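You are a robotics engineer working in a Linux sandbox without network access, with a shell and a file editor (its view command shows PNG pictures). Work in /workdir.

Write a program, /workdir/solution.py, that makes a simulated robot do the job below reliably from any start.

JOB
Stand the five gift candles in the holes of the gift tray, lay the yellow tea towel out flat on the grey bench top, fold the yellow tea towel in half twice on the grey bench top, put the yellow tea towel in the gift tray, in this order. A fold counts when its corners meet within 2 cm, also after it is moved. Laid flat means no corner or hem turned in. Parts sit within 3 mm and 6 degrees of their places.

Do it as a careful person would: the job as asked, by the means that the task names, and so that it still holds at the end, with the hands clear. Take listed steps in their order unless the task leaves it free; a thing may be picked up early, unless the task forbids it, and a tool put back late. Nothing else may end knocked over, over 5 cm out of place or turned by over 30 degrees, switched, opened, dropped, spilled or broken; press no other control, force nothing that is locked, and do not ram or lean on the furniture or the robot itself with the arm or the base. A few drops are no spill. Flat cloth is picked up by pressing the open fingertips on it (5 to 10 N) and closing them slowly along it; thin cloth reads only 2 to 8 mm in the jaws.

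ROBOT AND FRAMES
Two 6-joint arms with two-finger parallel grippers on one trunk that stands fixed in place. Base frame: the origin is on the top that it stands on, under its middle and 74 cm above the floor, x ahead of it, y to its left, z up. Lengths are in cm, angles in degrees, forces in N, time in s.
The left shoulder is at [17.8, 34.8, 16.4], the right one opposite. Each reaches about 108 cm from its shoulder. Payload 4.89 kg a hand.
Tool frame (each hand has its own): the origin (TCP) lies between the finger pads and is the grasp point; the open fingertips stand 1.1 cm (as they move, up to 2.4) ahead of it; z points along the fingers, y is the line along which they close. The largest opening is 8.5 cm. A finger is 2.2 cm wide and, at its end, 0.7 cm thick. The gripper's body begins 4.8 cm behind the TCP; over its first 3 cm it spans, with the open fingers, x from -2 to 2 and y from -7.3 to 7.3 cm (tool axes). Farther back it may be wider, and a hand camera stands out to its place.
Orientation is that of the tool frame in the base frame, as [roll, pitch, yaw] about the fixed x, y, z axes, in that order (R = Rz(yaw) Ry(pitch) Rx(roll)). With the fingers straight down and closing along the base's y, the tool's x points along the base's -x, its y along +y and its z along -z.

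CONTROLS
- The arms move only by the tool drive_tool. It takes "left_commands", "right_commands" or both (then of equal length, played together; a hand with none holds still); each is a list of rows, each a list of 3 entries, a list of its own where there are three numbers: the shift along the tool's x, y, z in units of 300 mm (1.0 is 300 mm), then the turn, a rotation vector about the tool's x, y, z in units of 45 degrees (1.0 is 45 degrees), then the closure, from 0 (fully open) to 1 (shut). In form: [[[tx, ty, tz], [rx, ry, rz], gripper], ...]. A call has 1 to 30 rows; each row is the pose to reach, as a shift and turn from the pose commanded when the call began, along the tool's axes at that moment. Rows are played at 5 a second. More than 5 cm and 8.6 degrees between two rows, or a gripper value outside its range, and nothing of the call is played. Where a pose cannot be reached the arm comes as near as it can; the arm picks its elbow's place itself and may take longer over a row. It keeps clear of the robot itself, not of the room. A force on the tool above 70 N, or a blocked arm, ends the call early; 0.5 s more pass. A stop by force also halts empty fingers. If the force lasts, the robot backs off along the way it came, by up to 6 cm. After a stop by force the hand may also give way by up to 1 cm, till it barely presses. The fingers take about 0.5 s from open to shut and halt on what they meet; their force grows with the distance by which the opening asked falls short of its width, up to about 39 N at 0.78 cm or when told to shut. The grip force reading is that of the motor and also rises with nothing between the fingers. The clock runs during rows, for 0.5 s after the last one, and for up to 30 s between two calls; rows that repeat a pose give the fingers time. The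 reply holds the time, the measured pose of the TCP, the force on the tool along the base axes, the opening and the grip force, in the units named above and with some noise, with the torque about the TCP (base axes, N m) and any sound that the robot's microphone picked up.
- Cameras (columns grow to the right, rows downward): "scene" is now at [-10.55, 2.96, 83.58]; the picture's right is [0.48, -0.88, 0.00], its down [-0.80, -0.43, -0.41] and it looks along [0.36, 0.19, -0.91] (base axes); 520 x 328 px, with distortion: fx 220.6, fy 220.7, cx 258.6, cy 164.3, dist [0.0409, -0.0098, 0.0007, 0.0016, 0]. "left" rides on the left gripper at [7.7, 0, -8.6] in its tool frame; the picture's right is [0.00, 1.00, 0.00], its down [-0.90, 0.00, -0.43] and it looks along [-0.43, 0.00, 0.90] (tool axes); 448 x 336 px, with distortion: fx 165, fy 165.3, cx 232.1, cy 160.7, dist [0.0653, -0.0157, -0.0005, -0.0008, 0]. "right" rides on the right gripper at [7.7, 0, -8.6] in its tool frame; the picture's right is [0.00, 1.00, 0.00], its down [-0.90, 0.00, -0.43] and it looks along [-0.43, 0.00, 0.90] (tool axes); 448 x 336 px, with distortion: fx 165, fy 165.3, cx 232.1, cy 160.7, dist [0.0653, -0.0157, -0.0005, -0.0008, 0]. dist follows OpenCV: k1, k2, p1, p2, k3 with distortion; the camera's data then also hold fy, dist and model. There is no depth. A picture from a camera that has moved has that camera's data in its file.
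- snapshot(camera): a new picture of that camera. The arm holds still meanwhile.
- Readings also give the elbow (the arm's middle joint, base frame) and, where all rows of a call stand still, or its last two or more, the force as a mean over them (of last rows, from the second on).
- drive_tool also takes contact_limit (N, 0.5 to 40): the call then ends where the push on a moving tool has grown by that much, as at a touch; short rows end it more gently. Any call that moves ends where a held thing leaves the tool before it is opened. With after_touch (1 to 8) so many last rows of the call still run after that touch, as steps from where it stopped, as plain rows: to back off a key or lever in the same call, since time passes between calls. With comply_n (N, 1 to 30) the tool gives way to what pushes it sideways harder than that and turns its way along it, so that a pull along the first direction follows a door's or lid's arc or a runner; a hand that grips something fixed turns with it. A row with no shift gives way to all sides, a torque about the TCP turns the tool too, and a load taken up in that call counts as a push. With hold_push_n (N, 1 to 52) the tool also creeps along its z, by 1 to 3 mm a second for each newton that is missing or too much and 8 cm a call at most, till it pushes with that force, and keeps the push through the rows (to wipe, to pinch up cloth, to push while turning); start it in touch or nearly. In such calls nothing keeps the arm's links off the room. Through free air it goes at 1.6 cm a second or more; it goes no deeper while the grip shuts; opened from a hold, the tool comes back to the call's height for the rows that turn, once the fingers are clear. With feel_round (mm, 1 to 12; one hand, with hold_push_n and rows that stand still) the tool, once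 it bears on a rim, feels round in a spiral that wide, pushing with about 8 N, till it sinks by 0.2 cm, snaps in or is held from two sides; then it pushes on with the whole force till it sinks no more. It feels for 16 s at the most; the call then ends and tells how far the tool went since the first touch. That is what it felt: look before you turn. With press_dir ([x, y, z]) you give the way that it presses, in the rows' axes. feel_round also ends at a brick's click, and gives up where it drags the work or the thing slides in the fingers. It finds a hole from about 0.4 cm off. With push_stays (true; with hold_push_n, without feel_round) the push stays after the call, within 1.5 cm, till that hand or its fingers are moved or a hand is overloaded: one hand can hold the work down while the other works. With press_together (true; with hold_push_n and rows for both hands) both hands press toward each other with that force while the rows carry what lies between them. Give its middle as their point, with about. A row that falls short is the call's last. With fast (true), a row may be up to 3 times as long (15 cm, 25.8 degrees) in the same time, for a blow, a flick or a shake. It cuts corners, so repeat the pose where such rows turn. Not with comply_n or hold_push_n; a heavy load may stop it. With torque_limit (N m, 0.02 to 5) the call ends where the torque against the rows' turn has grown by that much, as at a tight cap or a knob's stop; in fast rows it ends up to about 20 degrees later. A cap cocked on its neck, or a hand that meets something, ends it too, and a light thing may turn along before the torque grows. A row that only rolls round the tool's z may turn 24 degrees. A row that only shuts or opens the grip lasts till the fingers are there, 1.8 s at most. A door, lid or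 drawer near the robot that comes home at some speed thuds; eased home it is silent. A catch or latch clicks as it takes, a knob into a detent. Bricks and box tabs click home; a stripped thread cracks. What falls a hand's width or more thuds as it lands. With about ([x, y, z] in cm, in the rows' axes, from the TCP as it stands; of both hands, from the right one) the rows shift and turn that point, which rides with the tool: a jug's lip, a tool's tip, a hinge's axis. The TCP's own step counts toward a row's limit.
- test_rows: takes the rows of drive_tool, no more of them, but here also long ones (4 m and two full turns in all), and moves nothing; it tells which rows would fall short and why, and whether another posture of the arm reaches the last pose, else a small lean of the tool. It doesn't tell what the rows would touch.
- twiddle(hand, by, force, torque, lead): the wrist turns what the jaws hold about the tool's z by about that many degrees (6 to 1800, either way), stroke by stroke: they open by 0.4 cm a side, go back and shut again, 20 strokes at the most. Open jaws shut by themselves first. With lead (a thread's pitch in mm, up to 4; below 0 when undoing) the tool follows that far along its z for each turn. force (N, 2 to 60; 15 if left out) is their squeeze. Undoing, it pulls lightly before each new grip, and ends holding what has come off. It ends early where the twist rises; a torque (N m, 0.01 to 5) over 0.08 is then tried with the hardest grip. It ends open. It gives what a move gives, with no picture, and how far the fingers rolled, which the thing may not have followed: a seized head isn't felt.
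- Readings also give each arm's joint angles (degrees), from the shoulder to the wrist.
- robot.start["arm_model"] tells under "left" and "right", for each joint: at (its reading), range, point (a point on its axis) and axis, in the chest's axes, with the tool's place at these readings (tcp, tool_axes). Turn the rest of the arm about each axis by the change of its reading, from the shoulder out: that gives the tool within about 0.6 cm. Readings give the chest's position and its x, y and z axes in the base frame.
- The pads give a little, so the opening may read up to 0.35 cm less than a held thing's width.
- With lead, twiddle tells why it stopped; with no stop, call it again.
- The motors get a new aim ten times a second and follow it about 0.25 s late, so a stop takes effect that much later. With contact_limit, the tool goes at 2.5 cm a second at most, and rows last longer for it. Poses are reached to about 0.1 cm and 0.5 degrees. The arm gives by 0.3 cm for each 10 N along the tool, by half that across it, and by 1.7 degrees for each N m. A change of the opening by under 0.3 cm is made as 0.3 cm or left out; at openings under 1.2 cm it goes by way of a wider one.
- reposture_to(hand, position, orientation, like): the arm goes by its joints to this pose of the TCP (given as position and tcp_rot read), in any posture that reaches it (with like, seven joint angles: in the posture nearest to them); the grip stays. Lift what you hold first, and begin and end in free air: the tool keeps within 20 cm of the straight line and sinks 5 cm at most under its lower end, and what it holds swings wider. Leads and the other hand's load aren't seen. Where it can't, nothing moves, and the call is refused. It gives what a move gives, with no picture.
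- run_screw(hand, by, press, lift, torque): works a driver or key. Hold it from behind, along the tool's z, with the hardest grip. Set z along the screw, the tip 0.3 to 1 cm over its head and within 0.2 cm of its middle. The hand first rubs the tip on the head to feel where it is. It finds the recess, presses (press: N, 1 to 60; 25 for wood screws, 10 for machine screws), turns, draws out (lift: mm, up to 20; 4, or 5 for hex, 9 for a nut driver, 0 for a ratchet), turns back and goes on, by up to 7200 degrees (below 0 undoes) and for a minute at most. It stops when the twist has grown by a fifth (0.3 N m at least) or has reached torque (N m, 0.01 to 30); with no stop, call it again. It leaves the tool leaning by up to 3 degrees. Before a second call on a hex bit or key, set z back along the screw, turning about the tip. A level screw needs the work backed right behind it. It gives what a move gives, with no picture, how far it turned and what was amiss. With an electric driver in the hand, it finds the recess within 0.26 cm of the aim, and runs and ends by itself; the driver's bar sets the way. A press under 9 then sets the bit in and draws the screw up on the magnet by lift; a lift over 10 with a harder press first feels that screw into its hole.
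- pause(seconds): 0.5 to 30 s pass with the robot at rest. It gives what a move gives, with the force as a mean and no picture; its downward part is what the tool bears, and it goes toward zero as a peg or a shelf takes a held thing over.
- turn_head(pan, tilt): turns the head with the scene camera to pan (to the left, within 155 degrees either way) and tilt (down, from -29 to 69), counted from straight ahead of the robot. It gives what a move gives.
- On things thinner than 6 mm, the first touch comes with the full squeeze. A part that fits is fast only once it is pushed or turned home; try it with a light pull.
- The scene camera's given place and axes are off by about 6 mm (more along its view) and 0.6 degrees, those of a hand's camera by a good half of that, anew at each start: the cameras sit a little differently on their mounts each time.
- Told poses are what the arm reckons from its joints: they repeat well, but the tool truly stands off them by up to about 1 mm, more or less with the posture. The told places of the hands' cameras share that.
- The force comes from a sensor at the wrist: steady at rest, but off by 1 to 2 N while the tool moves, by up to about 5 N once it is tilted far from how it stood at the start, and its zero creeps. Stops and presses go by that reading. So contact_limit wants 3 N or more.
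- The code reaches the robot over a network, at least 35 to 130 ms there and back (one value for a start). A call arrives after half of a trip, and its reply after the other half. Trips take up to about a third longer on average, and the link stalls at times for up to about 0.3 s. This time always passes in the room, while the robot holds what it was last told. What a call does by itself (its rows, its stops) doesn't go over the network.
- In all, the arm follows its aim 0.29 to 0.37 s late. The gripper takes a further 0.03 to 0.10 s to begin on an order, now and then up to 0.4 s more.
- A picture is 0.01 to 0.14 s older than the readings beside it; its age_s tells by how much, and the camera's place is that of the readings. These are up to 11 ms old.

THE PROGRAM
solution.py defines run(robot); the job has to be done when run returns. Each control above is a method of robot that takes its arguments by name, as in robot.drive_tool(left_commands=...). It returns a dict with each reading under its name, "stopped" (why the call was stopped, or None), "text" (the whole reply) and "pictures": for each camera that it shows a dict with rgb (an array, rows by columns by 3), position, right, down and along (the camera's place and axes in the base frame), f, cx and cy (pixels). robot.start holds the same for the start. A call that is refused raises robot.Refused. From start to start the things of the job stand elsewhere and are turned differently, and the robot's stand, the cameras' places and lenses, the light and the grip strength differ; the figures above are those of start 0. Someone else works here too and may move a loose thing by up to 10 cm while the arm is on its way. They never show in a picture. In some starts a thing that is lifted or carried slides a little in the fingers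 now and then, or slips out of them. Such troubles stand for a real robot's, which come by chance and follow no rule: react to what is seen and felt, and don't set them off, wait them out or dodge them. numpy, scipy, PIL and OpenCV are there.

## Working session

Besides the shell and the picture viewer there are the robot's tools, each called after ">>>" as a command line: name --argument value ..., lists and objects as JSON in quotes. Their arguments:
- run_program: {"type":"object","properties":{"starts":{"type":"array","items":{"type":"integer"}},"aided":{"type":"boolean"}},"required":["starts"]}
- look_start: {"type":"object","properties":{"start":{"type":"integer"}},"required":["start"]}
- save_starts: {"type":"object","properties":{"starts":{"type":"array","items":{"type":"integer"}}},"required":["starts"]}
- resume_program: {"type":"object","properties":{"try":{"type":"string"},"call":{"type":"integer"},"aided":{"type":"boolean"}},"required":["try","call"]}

Start 0 reads:
time: 0.0
left_position: [37.63, 68.24, 25.57]
left_tcp_rot: [180.0, 0.0, -180.0]
left_wrist_force: [0.0, 0.0, 0.0]
left_torque: [0.0, 0.0, 0.0]
left_width: 8.52
left_grip_force: 0.1
left_joint angles: [-58.8, -12.9, 0.0, 114.8, 101.8, 90.0, -58.7]
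left_elbow: [1.7, 33.51, 57.8]
right_position: [53.1, -30.46, 35.52]
right_tcp_rot: [180.0, 0.0, 180.0]
right_wrist_force: [0.0, 0.0, 0.0]
right_torque: [0.0, 0.0, 0.0]
right_width: 8.52
right_grip_force: 0.1
right_joint angles: [-2.3, -3.5, 0.0, 92.2, 88.7, 90.0, -2.2]
right_elbow: [3.42, -41.2, 58.8]
chest position: [-0.0, -0.0, 16.4]
chest axes: [[1.0, -0.0002, 0.0], [0.0002, 1.0, 0.0], [0.0, 0.0, 1.0]]
head pan, tilt: [28.4, 65.8]
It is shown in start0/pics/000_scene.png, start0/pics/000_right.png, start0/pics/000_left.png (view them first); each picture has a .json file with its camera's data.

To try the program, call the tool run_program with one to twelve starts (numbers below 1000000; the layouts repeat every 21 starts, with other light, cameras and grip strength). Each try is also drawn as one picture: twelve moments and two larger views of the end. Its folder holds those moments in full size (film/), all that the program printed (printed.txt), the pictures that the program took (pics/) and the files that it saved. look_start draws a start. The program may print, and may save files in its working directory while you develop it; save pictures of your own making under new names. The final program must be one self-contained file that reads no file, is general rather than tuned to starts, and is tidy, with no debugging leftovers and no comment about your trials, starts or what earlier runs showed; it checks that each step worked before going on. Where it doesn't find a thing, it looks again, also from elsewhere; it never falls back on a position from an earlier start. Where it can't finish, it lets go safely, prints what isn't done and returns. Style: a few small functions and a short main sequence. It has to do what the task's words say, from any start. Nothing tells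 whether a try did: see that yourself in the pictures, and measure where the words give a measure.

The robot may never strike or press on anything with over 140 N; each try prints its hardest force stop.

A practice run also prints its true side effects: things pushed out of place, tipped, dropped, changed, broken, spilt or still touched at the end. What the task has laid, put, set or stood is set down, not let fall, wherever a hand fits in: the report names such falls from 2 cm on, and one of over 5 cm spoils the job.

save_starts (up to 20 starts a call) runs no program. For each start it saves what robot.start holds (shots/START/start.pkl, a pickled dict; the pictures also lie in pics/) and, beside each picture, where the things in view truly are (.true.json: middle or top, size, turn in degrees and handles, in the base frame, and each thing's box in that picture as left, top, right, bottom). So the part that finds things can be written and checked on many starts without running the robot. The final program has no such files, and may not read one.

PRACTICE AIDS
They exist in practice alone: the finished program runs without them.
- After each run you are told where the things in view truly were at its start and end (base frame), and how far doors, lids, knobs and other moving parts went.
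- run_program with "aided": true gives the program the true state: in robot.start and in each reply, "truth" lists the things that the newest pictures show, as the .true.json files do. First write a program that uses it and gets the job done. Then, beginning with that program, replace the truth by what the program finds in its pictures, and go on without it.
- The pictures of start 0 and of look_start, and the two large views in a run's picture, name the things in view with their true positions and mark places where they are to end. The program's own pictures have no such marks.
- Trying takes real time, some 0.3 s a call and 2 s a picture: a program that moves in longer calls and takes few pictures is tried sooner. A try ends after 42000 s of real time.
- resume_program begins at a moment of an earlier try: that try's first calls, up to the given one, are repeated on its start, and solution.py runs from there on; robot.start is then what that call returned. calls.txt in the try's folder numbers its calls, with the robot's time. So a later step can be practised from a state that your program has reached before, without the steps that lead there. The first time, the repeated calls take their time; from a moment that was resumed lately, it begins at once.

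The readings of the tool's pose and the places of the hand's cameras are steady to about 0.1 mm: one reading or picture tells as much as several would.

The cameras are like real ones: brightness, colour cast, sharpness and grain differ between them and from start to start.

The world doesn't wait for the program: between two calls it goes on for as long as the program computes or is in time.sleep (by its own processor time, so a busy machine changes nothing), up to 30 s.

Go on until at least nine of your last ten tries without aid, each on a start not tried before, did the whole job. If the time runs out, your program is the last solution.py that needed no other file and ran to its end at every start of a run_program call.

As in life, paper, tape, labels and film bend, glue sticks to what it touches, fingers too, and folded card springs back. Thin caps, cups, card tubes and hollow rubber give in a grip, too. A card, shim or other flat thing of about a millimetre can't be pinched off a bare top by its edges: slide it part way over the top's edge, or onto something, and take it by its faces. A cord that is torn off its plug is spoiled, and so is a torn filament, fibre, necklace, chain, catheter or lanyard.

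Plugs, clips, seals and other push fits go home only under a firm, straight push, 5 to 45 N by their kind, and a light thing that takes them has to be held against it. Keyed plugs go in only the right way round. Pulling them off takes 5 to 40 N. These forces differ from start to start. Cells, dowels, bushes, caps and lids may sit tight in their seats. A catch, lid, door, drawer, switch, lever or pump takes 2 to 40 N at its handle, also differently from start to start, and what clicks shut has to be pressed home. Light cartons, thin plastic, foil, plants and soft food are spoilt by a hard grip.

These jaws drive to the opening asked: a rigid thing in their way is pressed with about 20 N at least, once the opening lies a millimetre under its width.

```bash
cd /workdir; ls -laR . | head -50; cat start0/pics/*.json; nproc; free -g; python3 -V
```

```text
.:
total 16
drwxr-xr-x  4 agent agent 4096 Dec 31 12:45 .
drwxr-xr-x 22 root  root  4096 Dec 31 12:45 ..
drwxr-xr-x  2 agent agent 4096 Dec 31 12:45 pics
drwxr-xr-x  3 agent agent 4096 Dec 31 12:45 start0

./pics:
total 8
drwxr-xr-x 2 agent agent 4096 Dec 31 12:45 .
drwxr-xr-x 4 agent agent 4096 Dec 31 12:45 ..

./start0:
total 12
drwxr-xr-x 3 agent agent 4096 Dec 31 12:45 .
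drwxr-xr-x 4 agent agent 4096 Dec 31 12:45 ..
drwxr-xr-x 2 agent agent 4096 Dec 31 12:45 pics

./start0/pics:
total 640
drwxr-xr-x 2 agent agent   4096 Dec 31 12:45 .
drwxr-xr-x 3 agent agent   4096 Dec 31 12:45 ..
-rw-r--r-- 1 agent agent    273 Jan  1  1970 000_left.json
-rw-r--r-- 1 agent agent 182270 Jan  1  1970 000_left.png
-rw-r--r-- 1 agent agent    274 Jan  1  1970 000_right.json
-rw-r--r-- 1 agent agent 198562 Jan  1  1970 000_right.png
-rw-r--r-- 1 agent agent    272 Jan  1  1970 000_scene.json
-rw-r--r-- 1 agent agent 245914 Jan  1  1970 000_scene.png
{"position": [29.97, 68.24, 34.2], "right": [-0.0009, 1.0, -0.0007], "down": [0.9033, 0.0011, 0.4291], "along": [0.4291, -0.0002, -0.9033], "f": 165.0, "cx": 232.1, "cy": 160.7, "fy": 165.3, "dist": [0.0653, -0.0157, -0.0005, -0.0008, 0], "model": "radial", "age_s": 0.026}{"position": [45.36, -30.4, 44.01], "right": [0.0008, 1.0, -0.0002], "down": [0.9028, -0.0007, 0.4301], "along": [0.4301, -0.0005, -0.9028], "f": 165.0, "cx": 232.1, "cy": 160.7, "fy": 165.3, "dist": [0.0653, -0.0157, -0.0005, -0.0008, 0], "model": "radial", "age_s": 0.016}{"position": [-10.55, 2.96, 83.58], "right": [0.476, -0.8794, 0.0], "down": [-0.8025, -0.4344, -0.4091], "along": [0.3598, 0.1948, -0.9125], "f": 220.6, "cx": 258.6, "cy": 164.3, "fy": 220.7, "dist": [0.0409, -0.0098, 0.0007, 0.0016, 0], "model": "radial", "age_s": 0.018}2
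               total        used        free      shared  buff/cache   available
Mem:               3           0           3           0           0           3
Swap:              0           0           0
Python 3.13.15
```

View /workdir/start0/pics/000_scene.png

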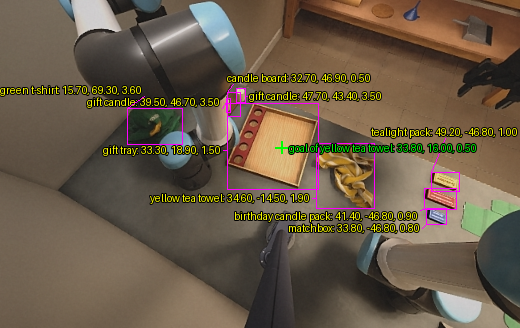

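View /workdir/start0/pics/000_right.png

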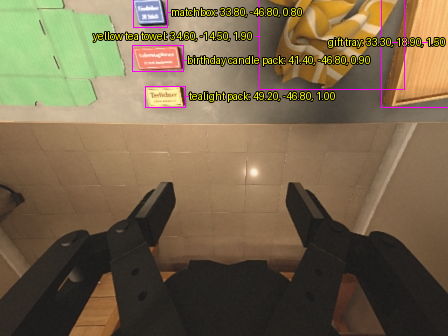

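View /workdir/start0/pics/000_left.png

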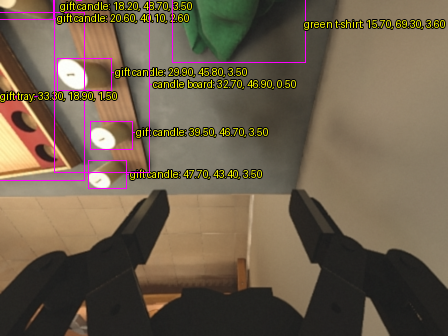

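>>> save_starts --starts '[0,1,2,3,4,5,6,7,8,9,10,11,12,13,14,15,16,17,18,19]'

```text
shots/0: start.pkl, pics/000_scene.true.json, pics/000_right.true.json, pics/000_left.true.json
shots/1: start.pkl, pics/000_scene.true.json, pics/000_right.true.json, pics/000_left.true.json
shots/2: start.pkl, pics/000_scene.true.json, pics/000_right.true.json, pics/000_left.true.json
shots/3: start.pkl, pics/000_scene.true.json, pics/000_right.true.json, pics/000_left.true.json
shots/4: start.pkl, pics/000_scene.true.json, pics/000_right.true.json, pics/000_left.true.json
shots/5: start.pkl, pics/000_scene.true.json, pics/000_right.true.json, pics/000_left.true.json
shots/6: start.pkl, pics/000_scene.true.json, pics/000_right.true.json, pics/000_left.true.json
shots/7: start.pkl, pics/000_scene.true.json, pics/000_right.true.json, pics/000_left.true.json
shots/8: start.pkl, pics/000_scene.true.json, pics/000_right.true.json, pics/000_left.true.json
shots/9: start.pkl, pics/000_scene.true.json, pics/000_right.true.json, pics/000_left.true.json
shots/10: start.pkl, pics/000_scene.true.json, pics/000_right.true.json, pics/000_left.true.json
shots/11: start.pkl, pics/000_scene.true.json, pics/000_right.true.json, pics/000_left.true.json
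shots/12: start.pkl, pics/000_scene.true.json, pics/000_right.true.json, pics/000_left.true.json
shots/13: start.pkl, pics/000_scene.true.json, pics/000_right.true.json, pics/000_left.true.json
shots/14: start.pkl, pics/000_scene.true.json, pics/000_right.true.json, pics/000_left.true.json
shots/15: start.pkl, pics/000_scene.true.json, pics/000_right.true.json, pics/000_left.true.json
shots/16: start.pkl, pics/000_scene.true.json, pics/000_right.true.json, pics/000_left.true.json
shots/17: start.pkl, pics/000_scene.true.json, pics/000_right.true.json, pics/000_left.true.json
shots/18: start.pkl, pics/000_scene.true.json, pics/000_right.true.json, pics/000_left.true.json
shots/19: start.pkl, pics/000_scene.true.json, pics/000_right.true.json, pics/000_left.true.json
```

>>> look_start --start 1

```text
time: 0.0
left_position: [28.87, 75.52, 30.18]
left_tcp_rot: [-180.0, 0.0, -180.0]
left_wrist_force: [0.0, 0.0, 0.0]
left_torque: [0.0, 0.0, 0.0]
left_width: 8.53
left_grip_force: 0.1
left_joint angles: [-75.0, -14.7, 0.0, 109.3, 94.6, 90.0, -75.0]
left_elbow: [3.89, 31.39, 57.51]
right_position: [47.39, -3.35, 34.75]
right_tcp_rot: [-180.0, 0.1, 179.9]
right_wrist_force: [0.0, 0.0, 0.0]
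right_torque: [0.0, 0.0, 0.0]
right_width: 8.53
right_grip_force: 0.0
right_joint angles: [29.4, 7.8, 0.0, 81.5, 89.4, 90.0, 29.5]
right_elbow: [10.69, -38.5, 58.51]
chest position: [-0.02, 0.01, 16.4]
chest axes: [[1.0, -0.0002, 0.0], [0.0002, 1.0, 0.0], [0.0, 0.0, 1.0]]
head pan, tilt: [38.1, 64.6]
pictures: runs/002_start1/pics/000_scene.png, runs/002_start1/pics/000_right.png, runs/002_start1/pics/000_left.png
```

>>> save_starts --starts '[20,21,22,23,24,25]'

```text
shots/20: start.pkl, pics/000_scene.true.json, pics/000_right.true.json, pics/000_left.true.json
shots/21: start.pkl, pics/000_scene.true.json, pics/000_right.true.json, pics/000_left.true.json
shots/22: start.pkl, pics/000_scene.true.json, pics/000_right.true.json, pics/000_left.true.json
shots/23: start.pkl, pics/000_scene.true.json, pics/000_right.true.json, pics/000_left.true.json
shots/24: start.pkl, pics/000_scene.true.json, pics/000_right.true.json, pics/000_left.true.json
shots/25: start.pkl, pics/000_scene.true.json, pics/000_right.true.json, pics/000_left.true.json
```

```bash
cd /workdir; cat shots/0/pics/000_scene.true.json; echo; cat shots/0/pics/000_left.true.json; python3 -c "
import pickle
d=pickle.load(open('shots/0/start.pkl','rb'))
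for k,v in d.items():
    if k!='pictures': print(k,':',v)
for k,v in d['pictures'].items():
    print(k,{a:(b if a!='rgb' else b.shape) for a,b in v.items()})
"; pip list 2>/dev/null
```

```text
{"time_s": 0.0, "things": [{"name": "gift tray", "centre": [33.3, 18.9, 1.5], "size": [30.0, 32.0, 3.0], "yaw": 99.0, "tilt": 0, "foot_top_z": [0.0, 3.0], "box": [227, 103, 318, 189]}, {"name": "gift candle", "centre": [47.7, 43.4, 3.5], "size": [3.8, 3.8, 5.2], "yaw": -168.0, "tilt": 0, "foot_top_z": [0.9, 6.1], "box": [236, 88, 245, 102]}, {"name": "gift candle", "centre": [39.5, 46.7, 3.5], "size": [3.8, 3.8, 5.2], "yaw": 89.0, "tilt": 0, "foot_top_z": [0.9, 6.1], "box": [226, 98, 230, 112]}, {"name": "gift candle", "centre": [18.2, 48.7, 3.5], "size": [3.8, 3.8, 5.2], "yaw": 90.0, "tilt": 0, "foot_top_z": [0.9, 6.1]}, {"name": "gift candle", "centre": [29.9, 45.8, 3.5], "size": [3.8, 3.8, 5.2], "yaw": -149.0, "tilt": 0, "foot_top_z": [0.9, 6.1]}, {"name": "gift candle", "centre": [20.6, 40.1, 2.6], "size": [3.8, 3.8, 5.2], "yaw": 84.0, "tilt": 0, "foot_top_z": [0.0, 5.2]}, {"name": "yellow tea towel", "centre": [34.6, -14.5, 1.9], "corners": [[46.9, -7.3, 1.6], [32.9, -0.3, 3.2], [25.0, -24.0, 0.3], [43.9, -20.4, 0.6]], "top_z": 6.2, "own_corners": [[24.3, -20.6, 0.1], [30.4, -13.4, 0.1], [32.1, -1.0, 4.6], [46.0, -18.6, 0.1]], "lies_open": 0.22, "box": [316, 143, 374, 208]}, {"name": "grey bench top", "top": [15.7, -10.4, 0.0], "size": [187.3, 78.6], "yaw": -90.0}, {"name": "gift tray", "top": [33.8, 16.0, 0.5], "size": [23.0, 30.8], "yaw": 99.0}, {"name": "green t-shirt", "centre": [15.7, 69.3, 3.6], "corners": [[26.4, 62.6, 0.2], [18.9, 78.8, 0.8], [4.5, 75.1, 0.1], [11.7, 61.0, 1.0]], "top_z": 13.2, "own_corners": [[23.6, 69.0, 0.3], [16.1, 67.1, 0.2], [13.8, 79.3, 0.1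], [21.6, 62.2, 0.3]], "lies_open": 0.18, "neck": [6.3, 74.6, 0.2], "box": [127, 108, 182, 144]}, {"name": "candle board", "centre": [32.7, 46.9, 0.5], "size": [6.6, 32.0, 0.9], "yaw": 89.0, "tilt": 0, "foot_top_z": [0.0, 0.9], "box": [227, 92, 240, 116]}, {"name": "tealight pack", "centre": [49.2, -46.8, 1.0], "size": [8.2, 4.2, 1.9], "yaw": 93.0, "tilt": 0, "foot_top_z": [0.0, 1.9], "box": [431, 172, 459, 191]}, {"name": "birthday candle pack", "centre": [41.4, -46.8, 0.9], "size": [9.5, 4.0, 1.7], "yaw": 93.0, "tilt": 0, "foot_top_z": [0.0, 1.7], "box": [424, 188, 456, 209]}, {"name": "matchbox", "centre": [33.8, -46.8, 0.8], "size": [5.3, 3.6, 1.6], "yaw": 93.0, "tilt": 0, "foot_top_z": [0.0, 1.6], "box": [426, 208, 446, 224]}]}
{"time_s": 0.0, "things": [{"name": "gift tray", "centre": [33.3, 18.9, 1.5], "size": [30.0, 32.0, 3.0], "yaw": 99.0, "tilt": 0, "foot_top_z": [0.0, 3.0], "box": [-10, 12, 84, 180]}, {"name": "gift candle", "centre": [47.7, 43.4, 3.5], "size": [3.8, 3.8, 5.2], "yaw": -168.0, "tilt": 0, "foot_top_z": [0.9, 6.1], "box": [88, 160, 126, 188]}, {"name": "gift candle", "centre": [39.5, 46.7, 3.5], "size": [3.8, 3.8, 5.2], "yaw": 89.0, "tilt": 0, "foot_top_z": [0.9, 6.1], "box": [90, 121, 132, 149]}, {"name": "gift candle", "centre": [18.2, 48.7, 3.5], "size": [3.8, 3.8, 5.2], "yaw": 90.0, "tilt": 0, "foot_top_z": [0.9, 6.1], "box": [60, -20, 103, -2]}, {"name": "gift candle", "centre": [29.9, 45.8, 3.5], "size": [3.8, 3.8, 5.2], "yaw": -149.0, "tilt": 0, "foot_top_z": [0.9, 6.1], "box": [57, 58, 111, 90]}, {"name": "gift candle", "centre": [20.6, 40.1, 2.6], "size": [3.8, 3.8, 5.2], "yaw": 84.0, "tilt": 0, "foot_top_z": [0.0, 5.2], "box": [-10, -20, 53, 19]}, {"name": "yellow tea towel", "centre": [34.6, -14.5, 1.9], "corners": [[46.9, -7.3, 1.6],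 [32.9, -0.3, 3.2], [25.0, -24.0, 0.3], [43.9, -20.4, 0.6]], "top_z": 6.2, "own_corners": [[24.3, -20.6, 0.1], [30.4, -13.4, 0.1], [32.1, -1.0, 4.6], [46.0, -18.6, 0.1]], "lies_open": 0.22}, {"name": "grey bench top", "top": [15.7, -10.4, 0.0], "size": [187.3, 78.6], "yaw": -90.0}, {"name": "gift tray", "top": [33.8, 16.0, 0.5], "size": [23.0, 30.8], "yaw": 99.0}, {"name": "green t-shirt", "centre": [15.7, 69.3, 3.6], "corners": [[26.4, 62.6, 0.2], [18.9, 78.8, 0.8], [4.5, 75.1, 0.1], [11.7, 61.0, 1.0]], "top_z": 13.2, "own_corners": [[23.6, 69.0, 0.3], [16.1, 67.1, 0.2], [13.8, 79.3, 0.1], [21.6, 62.2, 0.3]], "lies_open": 0.18, "neck": [6.3, 74.6, 0.2], "box": [172, -18, 305, 62]}, {"name": "candle board", "centre": [32.7, 46.9, 0.5], "size": [6.6, 32.0, 0.9], "yaw": 89.0, "tilt": 0, "foot_top_z": [0.0, 0.9], "box": [54, -20, 149, 172]}, {"name": "tealight pack", "centre": [49.2, -46.8, 1.0], "size": [8.2, 4.2, 1.9], "yaw": 93.0, "tilt": 0, "foot_top_z": [0.0, 1.9]}, {"name": "birthday candle pack", "centre": [41.4, -46.8, 0.9], "size": [9.5, 4.0, 1.7], "yaw": 93.0, "tilt": 0, "foot_top_z": [0.0, 1.7]}, {"name": "matchbox", "centre": [33.8, -46.8, 0.8], "size": [5.3, 3.6, 1.6], "yaw": 93.0, "tilt": 0, "foot_top_z": [0.0, 1.6]}]}stopped : None
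text : time: 0.0
left_position: [37.63, 68.24, 25.57]
left_tcp_rot: [180.0, 0.0, -180.0]
left_wrist_force: [0.0, 0.0, 0.0]
left_torque: [0.0, 0.0, 0.0]
left_width: 8.52
left_grip_force: 0.1
left_joint angles: [-58.8, -12.9, 0.0, 114.8, 101.8, 90.0, -58.7]
left_elbow: [1.7, 33.51, 57.8]
right_position: [53.1, -30.46, 35.52]
right_tcp_rot: [180.0, 0.0, 180.0]
right_wrist_force: [0.0, 0.0, 0.0]
right_torque: [0.0, 0.0, 0.0]
right_width: 8.52
right_grip_force: 0.1
right_joint angles: [-2.3, -3.5, 0.0, 92.2, 88.7, 90.0, -2.2]
right_elbow: [3.42, -41.2, 58.8]
chest position: [-0.0, -0.0, 16.4]
chest axes: [[1.0, -0.0002, 0.0], [0.0002, 1.0, 0.0], [0.0, 0.0, 1.0]]
head pan, tilt: [28.4, 65.8]
time : 0.0
left_position : [37.63, 68.24, 25.57]
left_tcp_rot : [180.0, 0.0, -180.0]
left_wrist_force : [0.0, 0.0, 0.0]
left_torque : [0.0, 0.0, 0.0]
left_width : 8.52
left_grip_force : 0.1
left_joint angles : [-58.8, -12.9, 0.0, 114.8, 101.8, 90.0, -58.7]
left_elbow : [1.7, 33.51, 57.8]
right_position : [53.1, -30.46, 35.52]
right_tcp_rot : [180.0, 0.0, 180.0]
right_wrist_force : [0.0, 0.0, 0.0]
right_torque : [0.0, 0.0, 0.0]
right_width : 8.52
right_grip_force : 0.1
right_joint angles : [-2.3, -3.5, 0.0, 92.2, 88.7, 90.0, -2.2]
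right_elbow : [3.42, -41.2, 58.8]
chest position : [-0.0, -0.0, 16.4]
chest axes : [[1.0, -0.0002, 0.0], [0.0002, 1.0, 0.0], [0.0, 0.0, 1.0]]
head pan, tilt : [28.4, 65.8]
arm_model : {'left': {'at': [-58.75, -12.92, 0.0, 114.75, 101.79, 90.0, -58.7], 'range': [[-170.0, 170.0], [-95.0, 112.0], [0.0, 0.0], [2.0, 164.0], [-66.0, 273.0], [-170.0, 170.0], [-175.0, 175.0]], 'point': [[6.0, 42.0, 0.0], [17.8, 34.84, 0.0], [17.8, 34.84, 0.0], [1.67, 33.51, 41.43], [21.57, 66.31, 33.39], [32.43, 59.73, 33.39], [37.61, 68.27, 23.38]], 'axis': [[0.0, 0.0, -1.0], [-0.8549, 0.5188, 0.0], [0.0, 0.0, 0.0], [-0.8549, 0.5188, 0.0], [0.8549, -0.5188, 0.0], [0.5188, 0.8549, -0.0008], [0.0004, 0.0007, 1.0]], 'slides': [False, False, False, False, False, False, False], 'tcp': [37.61, 68.26, 9.17], 'tool_axes': [[-1.0, -0.0009, 0.0004], [-0.0009, 1.0, -0.0007], [-0.0004, -0.0007, -1.0]]}, 'right': {'at': [-2.25, -3.5, 0.0, 92.18, 88.7, 90.01, -2.23], 'range': [[-170.0, 170.0], [-95.0, 112.0], [0.0, 0.0], [2.0, 164.0], [-66.0, 273.0], [-170.0, 170.0], [-175.0, 175.0]], 'point': [[6.0, -42.0, 0.0], [6.54, -28.21, 0.0], [6.54, -28.21, 0.0], [3.43, -41.2, 42.42], [42.59, -42.74, 43.33], [43.09, -30.05, 43.33], [53.09, -30.44, 33.33]], 'axis': [[0.0, 0.0, 1.0], [0.0393, 0.9992, 0.0], [0.0, 0.0, 0.0], [0.0393, 0.9992, 0.0], [-0.0393, -0.9992, 0.0], [-0.9992, 0.0393, -0.0004], [0.0004, -0.0002, -1.0]], 'slides': [False, False, False, False, False, False, False], 'tcp': [53.09, -30.45, 19.13], 'tool_axes': [[-1.0, 0.0004, -0.0004], [0.0004, 1.0, -0.0002], [0.0004, -0.0002, -1.0]]}}
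scene {'position': array([-10.55,   2.96,  83.58]), 'right': array([ 0.476 , -0.8794,  0.    ]), 'down': array([-0.8025, -0.4344, -0.4091]), 'along': array([ 0.3598,  0.1948, -0.9125]), 'f': 220.6, 'cx': 258.6, 'cy': 164.3, 'fy': 220.7, 'dist': array([ 0.0409, -0.0098,  0.0007,  0.0016,  0.    ]), 'model': 'radial', 'age_s': 0.018, 'rgb': (328, 520, 3)}
right {'position': array([ 45.36, -30.4 ,  44.01]), 'right': array([ 8.e-04,  1.e+00, -2.e-04]), 'down': array([ 9.028e-01, -7.000e-04,  4.301e-01]), 'along': array([ 4.301e-01, -5.000e-04, -9.028e-01]), 'f': 165.0, 'cx': 232.1, 'cy': 160.7, 'fy': 165.3, 'dist': array([ 0.0653, -0.0157, -0.0005, -0.0008,  0.    ]), 'model': 'radial', 'age_s': 0.016, 'rgb': (336, 448, 3)}
left {'position': array([29.97, 68.24, 34.2 ]), 'right': array([-9.e-04,  1.e+00, -7.e-04]), 'down': array([0.9033, 0.0011, 0.4291]), 'along': array([ 4.291e-01, -2.000e-04, -9.033e-01]), 'f': 165.0, 'cx': 232.1, 'cy': 160.7, 'fy': 165.3, 'dist': array([ 0.0653, -0.0157, -0.0005, -0.0008,  0.    ]), 'model': 'radial', 'age_s': 0.026, 'rgb': (336, 448, 3)}
```

View /workdir/runs/002_start1/pics/000_scene.png

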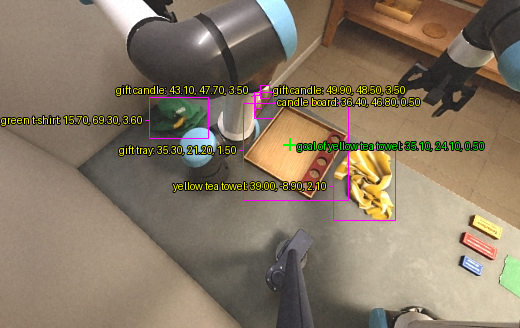

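```bash
cd /workdir; cat > tab.py <<'E'
import json,pickle,glob
for s in range(26):
    seen={}
    for c in ('scene','left','right'):
        for t in json.load(open(f'shots/{s}/pics/000_{c}.true.json'))['things']:
            t.pop('box',None); seen[json.dumps(t)]=t
    d=pickle.load(open(f'shots/{s}/start.pkl','rb'))
    print('==',s,d['left_position'],d['right_position'],d['head pan, tilt'],d['arm_model']['left']['point'][0],d['arm_model']['right']['point'][0], d['chest position'])
    cs=[]
    for t in seen.values():
        n=t['name']
        if n=='gift candle': cs.append((t['centre'],t['size'][0],t['size'][2],t['tilt']))
        elif n=='yellow tea towel': print('  towel',t['centre'],t['top_z'],t['lies_open'])
        elif n=='gift tray' and 'top' in t: print('  trayfloor',t['top'],t['size'])
        elif n in('gift tray','candle board','grey bench top'): print('  ',n,t.get('centre',t.get('top')),t['size'],t['yaw'])
        else: print('  ',n,t.get('centre',t.get('top')),end=';')
    print('\n   candles',cs[0][1:3],[(c[0],c[3]) if c[3] else c[0] for c in cs])
E
python3 tab.py
cat > mont.py <<'E'
import sys,cv2,numpy as np
def mont(files,out,cols=3,scale=1,labels=None):
    ims=[cv2.imread(f) if isinstance(f,str) else f for f in files]
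    h=max(i.shape[0] for i in ims);w=max(i.shape[1] for i in ims)
    rows=(len(ims)+cols-1)//cols
    M=np.zeros((rows*h,cols*w,3),np.uint8)
    for k,i in enumerate(ims):
        i=i.copy()
        if labels: cv2.putText(i,str(labels[k]),(3,14),0,0.5,(255,255,0),1)
        M[k//cols*h:k//cols*h+i.shape[0],k%cols*w:k%cols*w+i.shape[1]]=i
    if scale!=1: M=cv2.resize(M,None,fx=scale,fy=scale,interpolation=cv2.INTER_CUBIC if scale>1 else cv2.INTER_AREA)
    cv2.imwrite(out,M)
if __name__=='__main__':
    f=sys.argv[4:]
    mont(f,sys.argv[1],int(sys.argv[2]),float(sys.argv[3]),['/'.join(x.split('/')[-3::2]) for x in f])
E
mkdir -p v; python3 mont.py v/a.png 3 1 shots/{0..11}/pics/000_scene.png;python3 mont.py v/b.png 3 1 shots/{12..23}/pics/000_scene.png
```

```text
== 0 [37.63, 68.24, 25.57] [53.1, -30.46, 35.52] [28.4, 65.8] [6.0, 42.0, 0.0] [6.0, -42.0, 0.0] [-0.0, -0.0, 16.4]
   gift tray [33.3, 18.9, 1.5] [30.0, 32.0, 3.0] 99.0
  towel [34.6, -14.5, 1.9] 6.2 0.22
   grey bench top [15.7, -10.4, 0.0] [187.3, 78.6] -90.0
  trayfloor [33.8, 16.0, 0.5] [23.0, 30.8]
   green t-shirt [15.7, 69.3, 3.6];   candle board [32.7, 46.9, 0.5] [6.6, 32.0, 0.9] 89.0
   tealight pack [49.2, -46.8, 1.0];   birthday candle pack [41.4, -46.8, 0.9];   matchbox [33.8, -46.8, 0.8];
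   candles (3.8, 5.2) [[47.7, 43.4, 3.5], [39.5, 46.7, 3.5], [18.2, 48.7, 3.5], [29.9, 45.8, 3.5], [20.6, 40.1, 2.6]]
== 1 [28.87, 75.52, 30.18] [47.39, -3.35, 34.75] [38.1, 64.6] [6.0, 42.0, 0.0] [6.0, -42.0, 0.0] [-0.02, 0.01, 16.4]
   gift tray [35.3, 21.2, 1.5] [30.0, 32.0, 3.0] -86.0
  towel [39.0, -8.9, 2.1] 7.4 0.24
   grey bench top [15.7, -10.4, 0.0] [187.3, 78.6] -90.0
  trayfloor [35.1, 24.1, 0.5] [23.0, 30.8]
   green t-shirt [15.7, 69.3, 3.6];   candle board [36.4, 46.8, 0.5] [6.6, 32.0, 0.9] 97.0

   candles (3.8, 5.2) [[49.9, 48.5, 3.5], [43.1, 47.7, 3.5], [36.4, 46.8, 3.5], [29.6, 46.0, 3.5], [23.9, 46.5, 3.5]]
== 2 [28.53, 74.9, 24.2] [55.58, -7.6, 25.65] [37.1, 64.8] [6.0, 42.0, 0.0] [6.0, -42.0, 0.0] [-0.0, -0.01, 16.41]
   gift tray [30.7, 19.1, 1.5] [30.0, 32.0, 3.0] -105.0
  towel [41.7, -6.7, 2.3] 7.7 0.22
   grey bench top [15.7, -10.4, 0.0] [187.3, 78.6] -90.0
  trayfloor [31.5, 21.9, 0.5] [23.0, 30.8]
   green t-shirt [15.7, 69.3, 3.6];   candle board [37.3, 45.1, 0.5] [6.6, 32.0, 0.9] 90.0

   candles (3.8, 5.2) [[50.9, 45.2, 3.5], [44.1, 45.1, 3.5], [37.3, 45.1, 3.5], ([30.1, 53.2, 1.9], 90), [23.7, 45.0, 3.5]]
== 3 [58.32, 16.14, 28.25] [63.23, -35.0, 26.32] [30.2, 65.8] [6.0, 42.0, 0.0] [6.0, -42.0, 0.0] [0.01, 0.0, 16.41]
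   gift tray [29.6, 10.3, 1.5] [30.0, 32.0, 3.0] 60.0
  towel [35.5, -19.3, 2.1] 6.2 0.24
   grey bench top [15.7, -10.4, 0.0] [187.3, 78.6] -90.0
  trayfloor [28.2, 7.7, 0.5] [23.0, 30.8]
   tealight pack [49.2, -46.8, 1.0];   birthday candle pack [41.4, -46.8, 0.9];   matchbox [33.8, -46.8, 0.8];   green mailer right inner wall [39.5, -58.6, 0.2];   green mailer right front ear [48.6, -66.7, 0.2];   green mailer right wall top [39.5, -62.1, 0.2];
   candles (3.8, 5.2) [[50.9, 46.9, 3.5], ([44.4, 37.1, 1.9], 90), ([37.8, 53.0, 1.9], 90), ([32.2, 36.6, 1.9], 90), ([17.4, 30.1, 1.9], 90)]
== 4 [52.15, 20.69, 31.6] [51.39, -22.52, 28.01] [27.9, 65.4] [6.0, 42.0, 0.0] [6.0, -42.0, 0.0] [0.02, -0.0, 16.4]
   gift tray [29.8, 16.3, 1.5] [30.0, 32.0, 3.0] 108.0
  towel [30.9, -11.1, 2.0] 7.1 0.25
   grey bench top [15.7, -10.4, 0.0] [187.3, 78.6] -90.0
  trayfloor [30.7, 13.6, 0.5] [23.0, 30.8]
   tealight pack [49.2, -46.8, 1.0];   birthday candle pack [41.4, -46.8, 0.9];   matchbox [33.8, -46.8, 0.8];   candle board [35.6, 43.9, 0.5] [6.6, 32.0, 0.9] 89.0

   candles (3.8, 5.2) [[51.3, 45.2, 3.5], [42.9, 42.2, 3.5], [36.4, 41.1, 3.5], [29.9, 46.4, 3.5], [22.0, 44.2, 3.5]]
== 5 [39.23, 65.51, 37.01] [55.13, -23.36, 34.3] [25.8, 67.2] [6.0, 42.0, 0.0] [6.0, -42.0, 0.0] [-0.0, -0.0, 16.4]
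   gift tray [33.3, 17.2, 1.5] [30.0, 32.0, 3.0] -178.0
  towel [31.8, -11.0, 2.0] 6.8 0.23
   grey bench top [15.7, -10.4, 0.0] [187.3, 78.6] -90.0
  trayfloor [36.2, 17.3, 0.5] [23.0, 30.8]
   green t-shirt [15.7, 69.3, 3.6];   tealight pack [49.2, -46.8, 1.0];   birthday candle pack [41.4, -46.8, 0.9];   candle board [33.9, 42.6, 0.5] [6.6, 32.0, 0.9] 86.0

   candles (3.8, 5.2) [([46.8, 50.5, 1.9], 90), [39.4, 40.5, 3.5], [33.9, 42.6, 3.5], [25.1, 40.6, 3.5], ([19.0, 51.4, 1.9], 90)]
== 6 [53.9, 15.57, 35.12] [51.08, -23.2, 35.01] [28.5, 66.1] [6.0, 42.0, 0.0] [6.0, -42.0, 0.0] [0.0, -0.03, 16.4]
   gift tray [37.3, 15.5, 1.5] [30.0, 32.0, 3.0] 95.0
  towel [29.6, -11.5, 2.3] 7.1 0.23
   grey bench top [15.7, -10.4, 0.0] [187.3, 78.6] -90.0
  trayfloor [37.6, 12.6, 0.5] [23.0, 30.8]
   tealight pack [49.2, -46.8, 1.0];   birthday candle pack [41.4, -46.8, 0.9];
   candles (3.8, 5.2) [([42.9, 35.3, 1.9], 90), ([42.4, 51.8, 1.9], 90), ([51.2, 36.0, 1.9], 90), ([30.2, 35.4, 1.9], 90)]
== 7 [39.15, 66.65, 37.04] [48.91, -27.4, 33.78] [28.5, 65.3] [6.0, 42.0, 0.0] [6.0, -42.0, 0.0] [0.0, 0.0, 16.41]
   gift tray [30.9, 15.0, 1.5] [30.0, 32.0, 3.0] 129.0
  towel [30.2, -16.4, 2.1] 7.5 0.27
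   grey bench top [15.7, -10.4, 0.0] [187.3, 78.6] -90.0
  trayfloor [32.8, 12.7, 0.5] [23.0, 30.8]
   tealight pack [49.2, -46.8, 1.0];   birthday candle pack [41.4, -46.8, 0.9];   green t-shirt [15.7, 69.3, 3.6];   matchbox [33.8, -46.8, 0.8];   candle board [37.1, 44.7, 0.5] [6.6, 32.0, 0.9] 98.0

   candles (3.8, 5.2) [[51.8, 48.6, 3.5], [43.8, 45.7, 3.5], [37.1, 44.7, 3.5], [30.4, 43.7, 3.5], ([19.5, 42.5, 3.0], 19)]
== 8 [32.75, 73.14, 33.83] [65.33, -28.22, 27.22] [28.1, 67.2] [6.0, 42.0, 0.0] [6.0, -42.0, 0.0] [-0.01, 0.0, 16.41]
   gift tray [32.8, 16.5, 1.5] [30.0, 32.0, 3.0] 13.0
  towel [39.0, -12.2, 1.9] 7.2 0.25
   grey bench top [15.7, -10.3, 0.0] [187.3, 78.6] -90.0
  trayfloor [29.9, 15.8, 0.5] [23.0, 30.8]
   green t-shirt [15.6, 69.3, 3.6];   tealight pack [49.2, -46.8, 1.0];   birthday candle pack [41.4, -46.8, 0.9];   candle board [36.5, 44.0, 0.5] [6.6, 32.0, 0.9] 92.0

   candles (3.8, 5.2) [([50.1, 51.8, 1.9], 90), [43.3, 44.2, 3.5], ([32.6, 36.3, 1.9], 90), [33.3, 46.9, 3.5], ([18.8, 44.8, 3.0], 20)]
== 9 [38.66, 67.69, 31.34] [65.24, -26.27, 29.85] [28.5, 66.9] [6.0, 42.0, 0.0] [6.0, -42.0, 0.0] [-0.0, 0.0, 16.41]
   gift tray [33.4, 17.9, 1.5] [30.0, 32.0, 3.0] 13.0
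  towel [33.7, -16.8, 2.0] 6.2 0.23
   grey bench top [15.7, -10.4, 0.0] [187.3, 78.6] -90.0
  trayfloor [30.6, 17.2, 0.5] [23.0, 30.8]
   green t-shirt [15.7, 69.3, 3.6];   candle board [35.5, 44.2, 0.5] [6.6, 32.0, 0.9] 90.0
   tealight pack [49.2, -46.8, 1.0];   birthday candle pack [41.4, -46.8, 0.9];
   candles (3.8, 5.2) [([38.5, 52.5, 1.9], 90), ([41.4, 38.8, 3.1], 46), ([28.2, 37.3, 1.9], 90), [30.1, 46.8, 3.5], ([22.8, 53.2, 1.9], 90)]
== 10 [30.06, 74.61, 24.4] [55.51, -7.97, 32.87] [35.8, 65.5] [6.0, 42.0, 0.0] [6.0, -42.0, 0.0] [-0.0, -0.01, 16.39]
   gift tray [26.8, 16.3, 1.5] [30.0, 32.0, 3.0] 12.0
  towel [40.4, -10.0, 2.1] 7.4 0.25
   grey bench top [15.7, -10.4, 0.0] [187.3, 78.6] -90.0
  trayfloor [23.9, 15.7, 0.5] [23.0, 30.8]
   green t-shirt [15.7, 69.3, 3.6];   candle board [35.0, 44.9, 0.5] [6.6, 32.0, 0.9] 86.0

   candles (3.8, 5.2) [[48.6, 44.0, 3.5], ([41.8, 52.4, 1.9], 90), ([37.2, 38.1, 3.0], 54), [30.1, 42.2, 3.5], ([17.5, 56.4, 1.9], 90)]
== 11 [29.59, 74.59, 29.04] [54.9, -11.47, 25.0] [39.4, 62.5] [6.0, 42.0, 0.0] [6.0, -42.0, 0.0] [-0.0, -0.0, 16.41]
   gift tray [35.2, 17.5, 1.5] [30.0, 32.0, 3.0] 10.0
  towel [39.7, -8.3, 2.2] 7.5 0.2
   grey bench top [15.7, -10.4, 0.0] [187.3, 78.6] -90.0
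  trayfloor [32.3, 17.0, 0.5] [23.0, 30.8]
   green t-shirt [15.7, 69.3, 3.6];   candle board [35.4, 45.2, 0.5] [6.6, 32.0, 0.9] 82.0
   tealight pack [49.2, -46.8, 1.0];   birthday candle pack [41.4, -46.8, 0.9];
   candles (3.8, 5.2) [[48.9, 43.3, 3.5], [42.2, 44.2, 3.5], [35.4, 45.2, 3.5], [28.7, 46.2, 3.5], [20.3, 48.5, 3.5]]
== 12 [51.79, 21.56, 31.59] [65.34, -28.18, 27.21] [28.5, 65.8] [6.0, 42.0, 0.0] [6.0, -42.0, 0.0] [-0.0, -0.0, 16.39]
   gift tray [31.1, 16.7, 1.5] [30.0, 32.0, 3.0] 110.0
  towel [34.3, -16.0, 1.7] 6.5 0.3
   grey bench top [15.7, -10.3, 0.0] [187.3, 78.6] -90.0
  trayfloor [32.1, 14.0, 0.5] [23.0, 30.8]
   tealight pack [49.2, -46.8, 1.0];   birthday candle pack [41.4, -46.8, 0.9];   candle board [35.0, 44.8, 0.5] [6.6, 32.0, 0.9] 90.0

   candles (3.8, 5.2) [[48.6, 44.9, 3.5], [41.8, 44.9, 3.5], [35.0, 44.8, 3.5], ([27.7, 36.9, 1.9], 90)]
== 13 [37.54, 67.1, 32.55] [54.87, -27.42, 35.29] [28.3, 65.7] [6.0, 42.0, 0.0] [6.0, -42.0, 0.0] [0.01, -0.01, 16.4]
   gift tray [33.1, 18.2, 1.5] [30.0, 32.0, 3.0] 107.0
  towel [35.2, -13.9, 1.9] 6.8 0.26
   grey bench top [15.7, -10.4, 0.0] [187.3, 78.6] -90.0
  trayfloor [34.0, 15.4, 0.5] [23.0, 30.8]
   green t-shirt [15.7, 69.3, 3.6];   candle board [35.5, 44.2, 0.5] [6.6, 32.0, 0.9] 90.0
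   tealight pack [49.2, -46.8, 1.0];   birthday candle pack [41.4, -46.8, 0.9];   matchbox [33.8, -46.8, 0.8];
   candles (3.8, 5.2) [[50.0, 41.5, 3.5], ([41.6, 52.8, 1.9], 90), [35.5, 44.2, 3.5], [28.7, 44.2, 3.5], ([17.3, 51.8, 1.9], 90)]
== 14 [33.15, 71.07, 27.79] [55.13, -10.24, 33.51] [28.5, 63.4] [6.0, 42.0, 0.0] [6.0, -42.0, 0.0] [-0.01, 0.01, 16.42]
   gift tray [34.6, 19.3, 1.5] [30.0, 32.0, 3.0] 88.0
  towel [33.3, -10.8, 1.9] 7.0 0.23
   grey bench top [15.7, -10.3, 0.0] [187.3, 78.6] -90.0
  trayfloor [34.5, 16.4, 0.5] [23.0, 30.8]
   green t-shirt [15.6, 69.3, 3.6];   candle board [31.9, 44.8, 0.5] [6.6, 32.0, 0.9] 93.0

   candles (3.8, 5.2) [[45.5, 45.5, 3.5], [38.7, 45.1, 3.5], [31.9, 44.8, 3.5], [22.2, 41.2, 3.5], ([19.1, 52.2, 1.9], 90)]
== 15 [36.24, 70.38, 34.19] [62.7, -26.94, 30.97] [25.3, 58.6] [6.0, 42.0, 0.0] [6.0, -42.0, 0.0] [0.0, 0.02, 16.38]
   gift tray [32.8, 16.5, 1.5] [30.0, 32.0, 3.0] 78.0
  towel [31.7, -9.8, 2.1] 7.0 0.23
   grey bench top [15.7, -10.4, 0.0] [187.3, 78.6] -90.0
  trayfloor [32.1, 13.6, 0.5] [23.0, 30.8]
   green t-shirt [15.7, 69.3, 3.6];   tealight pack [49.2, -46.8, 1.0];   candle board [32.9, 47.8, 0.5] [6.6, 32.0, 0.9] 102.0
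   birthday candle pack [41.4, -46.8, 0.9];
   candles (3.8, 5.2) [[52.8, 47.4, 2.6], [44.1, 47.9, 3.5], [32.9, 47.8, 3.5], [20.0, 42.9, 3.5], ([19.4, 53.1, 1.9], 90)]
== 16 [32.96, 72.07, 31.0] [58.01, -12.55, 25.27] [37.3, 67.1] [6.0, 42.0, 0.0] [6.0, -42.0, 0.0] [-0.02, 0.02, 16.4]
   gift tray [29.6, 17.6, 1.5] [30.0, 32.0, 3.0] 80.0
  towel [32.0, -9.2, 2.0] 7.4 0.25
   grey bench top [15.7, -10.4, 0.0] [187.3, 78.6] -90.0
  trayfloor [29.1, 14.7, 0.5] [23.0, 30.8]
   green t-shirt [15.7, 69.3, 3.6];   candle board [37.9, 47.5, 0.5] [6.6, 32.0, 0.9] 88.0
   tealight pack [49.2, -46.8, 1.0];
   candles (3.8, 5.2) [[50.3, 44.1, 3.5], [44.7, 47.3, 3.5], [39.0, 47.5, 3.5], [31.5, 44.7, 3.5], [24.7, 39.6, 2.6]]
== 17 [37.8, 67.92, 35.42] [54.67, -28.46, 34.02] [26.8, 65.6] [6.0, 42.0, 0.0] [6.0, -42.0, 0.0] [0.01, -0.0, 16.4]
   gift tray [30.2, 19.7, 1.5] [30.0, 32.0, 3.0] 101.0
  towel [32.2, -14.5, 2.0] 6.7 0.24
   grey bench top [15.7, -10.4, 0.0] [187.3, 78.6] -90.0
  trayfloor [30.8, 16.8, 0.5] [23.0, 30.8]
   tealight pack [49.2, -46.8, 1.0];   green t-shirt [15.7, 69.3, 3.6];   birthday candle pack [41.4, -46.8, 0.9];   candle board [35.2, 44.5, 0.5] [6.6, 32.0, 0.9] 90.0
   matchbox [33.8, -46.8, 0.8];
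   candles (3.8, 5.2) [[48.8, 44.6, 3.5], [42.0, 44.5, 3.5], ([35.8, 52.6, 1.9], 90), [27.7, 43.7, 3.5], [21.6, 44.4, 3.5]]
== 18 [45.58, 77.27, 33.2] [51.1, -23.16, 34.32] [29.7, 68.8] [6.0, 42.0, 0.0] [6.0, -42.0, 0.0] [0.0, -0.01, 16.41]
   gift tray [34.8, 15.4, 1.5] [30.0, 32.0, 3.0] 89.0
  towel [32.0, -15.4, 1.8] 6.3 0.27
   grey bench top [15.7, -10.4, 0.0] [187.3, 78.6] -90.0
  trayfloor [34.8, 12.5, 0.5] [23.0, 30.8]
   tealight pack [49.2, -46.8, 1.0];   birthday candle pack [41.4, -46.8, 0.9];   green t-shirt [15.7, 69.3, 3.6];   matchbox [33.8, -46.8, 0.8];
   candles (3.8, 5.2) [[48.7, 43.9, 3.5], [41.5, 47.8, 3.5], [34.9, 43.7, 3.5], [25.0, 44.3, 3.5]]
== 19 [46.02, 42.1, 33.07] [54.39, -13.84, 30.04] [37.3, 65.7] [6.0, 42.0, 0.0] [6.0, -42.0, 0.0] [-0.01, -0.02, 16.4]
   gift tray [26.0, 16.8, 1.5] [30.0, 32.0, 3.0] 15.0
  towel [33.1, -8.8, 2.0] 6.9 0.25
   grey bench top [15.7, -10.4, 0.0] [187.3, 78.6] -90.0
  trayfloor [23.2, 16.1, 0.5] [23.0, 30.8]
   candle board [37.7, 43.1, 0.5] [6.6, 32.0, 0.9] 93.0
   tealight pack [49.2, -46.8, 1.0];
   candles (3.8, 5.2) [[50.7, 45.8, 3.5], [44.3, 40.2, 3.5], [37.7, 43.1, 3.5], [30.9, 42.8, 3.5], [24.2, 40.7, 3.5]]
== 20 [29.08, 75.85, 25.51] [61.39, -10.21, 24.36] [32.5, 59.1] [6.0, 42.0, 0.0] [6.0, -42.0, 0.0] [-0.01, -0.01, 16.41]
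   gift tray [33.9, 19.5, 1.5] [30.0, 32.0, 3.0] 89.0
  towel [36.1, -8.5, 2.0] 7.6 0.24
   grey bench top [15.7, -10.4, 0.0] [187.3, 78.6] -90.0
  trayfloor [33.8, 16.6, 0.5] [23.0, 30.8]
   green t-shirt [15.7, 69.3, 3.6];   candle board [36.5, 44.0, 0.5] [6.6, 32.0, 0.9] 87.0

   candles (3.8, 5.2) [[49.5, 41.2, 3.5], [43.3, 43.6, 3.5], [35.3, 42.5, 3.5], [29.7, 44.3, 3.5], [22.4, 47.4, 3.5]]
== 21 [37.78, 68.8, 34.94] [52.78, -19.11, 35.57] [29.0, 63.0] [6.0, 42.0, 0.0] [6.0, -42.0, 0.0] [0.01, 0.0, 16.41]
   gift tray [33.3, 18.9, 1.5] [30.0, 32.0, 3.0] 99.0
  towel [34.6, -14.5, 1.9] 6.2 0.22
   grey bench top [15.7, -10.4, 0.0] [187.3, 78.6] -90.0
  trayfloor [33.8, 16.0, 0.5] [23.0, 30.8]
   green t-shirt [15.7, 69.3, 3.6];   candle board [32.7, 46.9, 0.5] [6.6, 32.0, 0.9] 89.0
   tealight pack [49.2, -46.8, 1.0];
   candles (3.8, 5.2) [[47.7, 43.4, 3.5], [39.5, 46.7, 3.5], [18.2, 48.7, 3.5], [29.9, 45.8, 3.5], [20.6, 40.1, 2.6]]
== 22 [28.88, 76.09, 28.99] [55.49, -8.59, 34.44] [35.4, 59.7] [6.0, 42.0, 0.0] [6.0, -42.0, 0.0] [0.0, 0.02, 16.4]
   gift tray [35.3, 21.2, 1.5] [30.0, 32.0, 3.0] -86.0
  towel [39.0, -8.9, 2.1] 7.4 0.24
   grey bench top [15.7, -10.3, 0.0] [187.3, 78.6] -90.0
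  trayfloor [35.1, 24.1, 0.5] [23.0, 30.8]
   green t-shirt [15.6, 69.3, 3.6];   candle board [36.4, 46.8, 0.5] [6.6, 32.0, 0.9] 97.0

   candles (3.8, 5.2) [[49.9, 48.5, 3.5], [43.1, 47.7, 3.5], [36.4, 46.8, 3.5], [29.6, 46.0, 3.5], [23.9, 46.5, 3.5]]
== 23 [28.55, 75.14, 29.67] [55.13, -10.36, 29.94] [39.1, 64.6] [6.0, 42.0, 0.0] [6.0, -42.0, 0.0] [0.02, -0.0, 16.39]
   gift tray [30.7, 19.1, 1.5] [30.0, 32.0, 3.0] -105.0
  towel [41.7, -6.7, 2.3] 7.7 0.22
   grey bench top [15.7, -10.4, 0.0] [187.3, 78.6] -90.0
  trayfloor [31.5, 21.9, 0.5] [23.0, 30.8]
   green t-shirt [15.7, 69.3, 3.6];   candle board [37.3, 45.1, 0.5] [6.6, 32.0, 0.9] 90.0

   candles (3.8, 5.2) [[50.9, 45.2, 3.5], [44.1, 45.1, 3.5], [37.3, 45.1, 3.5], ([30.1, 53.2, 1.9], 90), [23.7, 45.0, 3.5]]
== 24 [55.41, 8.77, 32.2] [57.03, -41.26, 34.38] [29.5, 65.7] [6.0, 42.0, 0.0] [6.0, -42.0, 0.0] [0.01, 0.01, 16.4]
   gift tray [29.6, 10.3, 1.5] [30.0, 32.0, 3.0] 60.0
  towel [35.6, -19.3, 2.1] 6.2 0.24
   grey bench top [15.7, -10.4, 0.0] [187.3, 78.6] -90.0
  trayfloor [28.2, 7.7, 0.5] [23.0, 30.8]
   tealight pack [49.2, -46.8, 1.0];   birthday candle pack [41.4, -46.8, 0.9];   matchbox [33.8, -46.8, 0.8];   green mailer right inner wall [39.5, -58.6, 0.2];   green mailer right front ear [48.6, -66.7, 0.2];   green mailer right wall top [39.5, -62.1, 0.2];
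   candles (3.8, 5.2) [[50.9, 46.9, 3.5], ([44.4, 37.1, 1.9], 90), ([37.7, 53.0, 1.9], 90), ([32.2, 36.6, 1.9], 90), ([17.4, 30.1, 1.9], 90)]
== 25 [38.61, 66.54, 37.91] [62.69, -24.74, 28.81] [29.1, 66.1] [6.0, 42.0, 0.0] [6.0, -42.0, 0.0] [0.01, 0.02, 16.4]
   gift tray [29.8, 16.3, 1.5] [30.0, 32.0, 3.0] 108.0
  towel [30.9, -11.1, 2.0] 7.1 0.25
   grey bench top [15.7, -10.4, 0.0] [187.3, 78.6] -90.0
  trayfloor [30.7, 13.6, 0.5] [23.0, 30.8]
   tealight pack [49.2, -46.8, 1.0];   green t-shirt [15.7, 69.3, 3.6];   birthday candle pack [41.4, -46.8, 0.9];   candle board [35.6, 43.9, 0.5] [6.6, 32.0, 0.9] 89.0

   candles (3.8, 5.2) [[51.3, 45.2, 3.5], [42.9, 42.2, 3.5], [36.4, 41.1, 3.5], [29.9, 46.4, 3.5], [22.0, 44.2, 3.5]]
```

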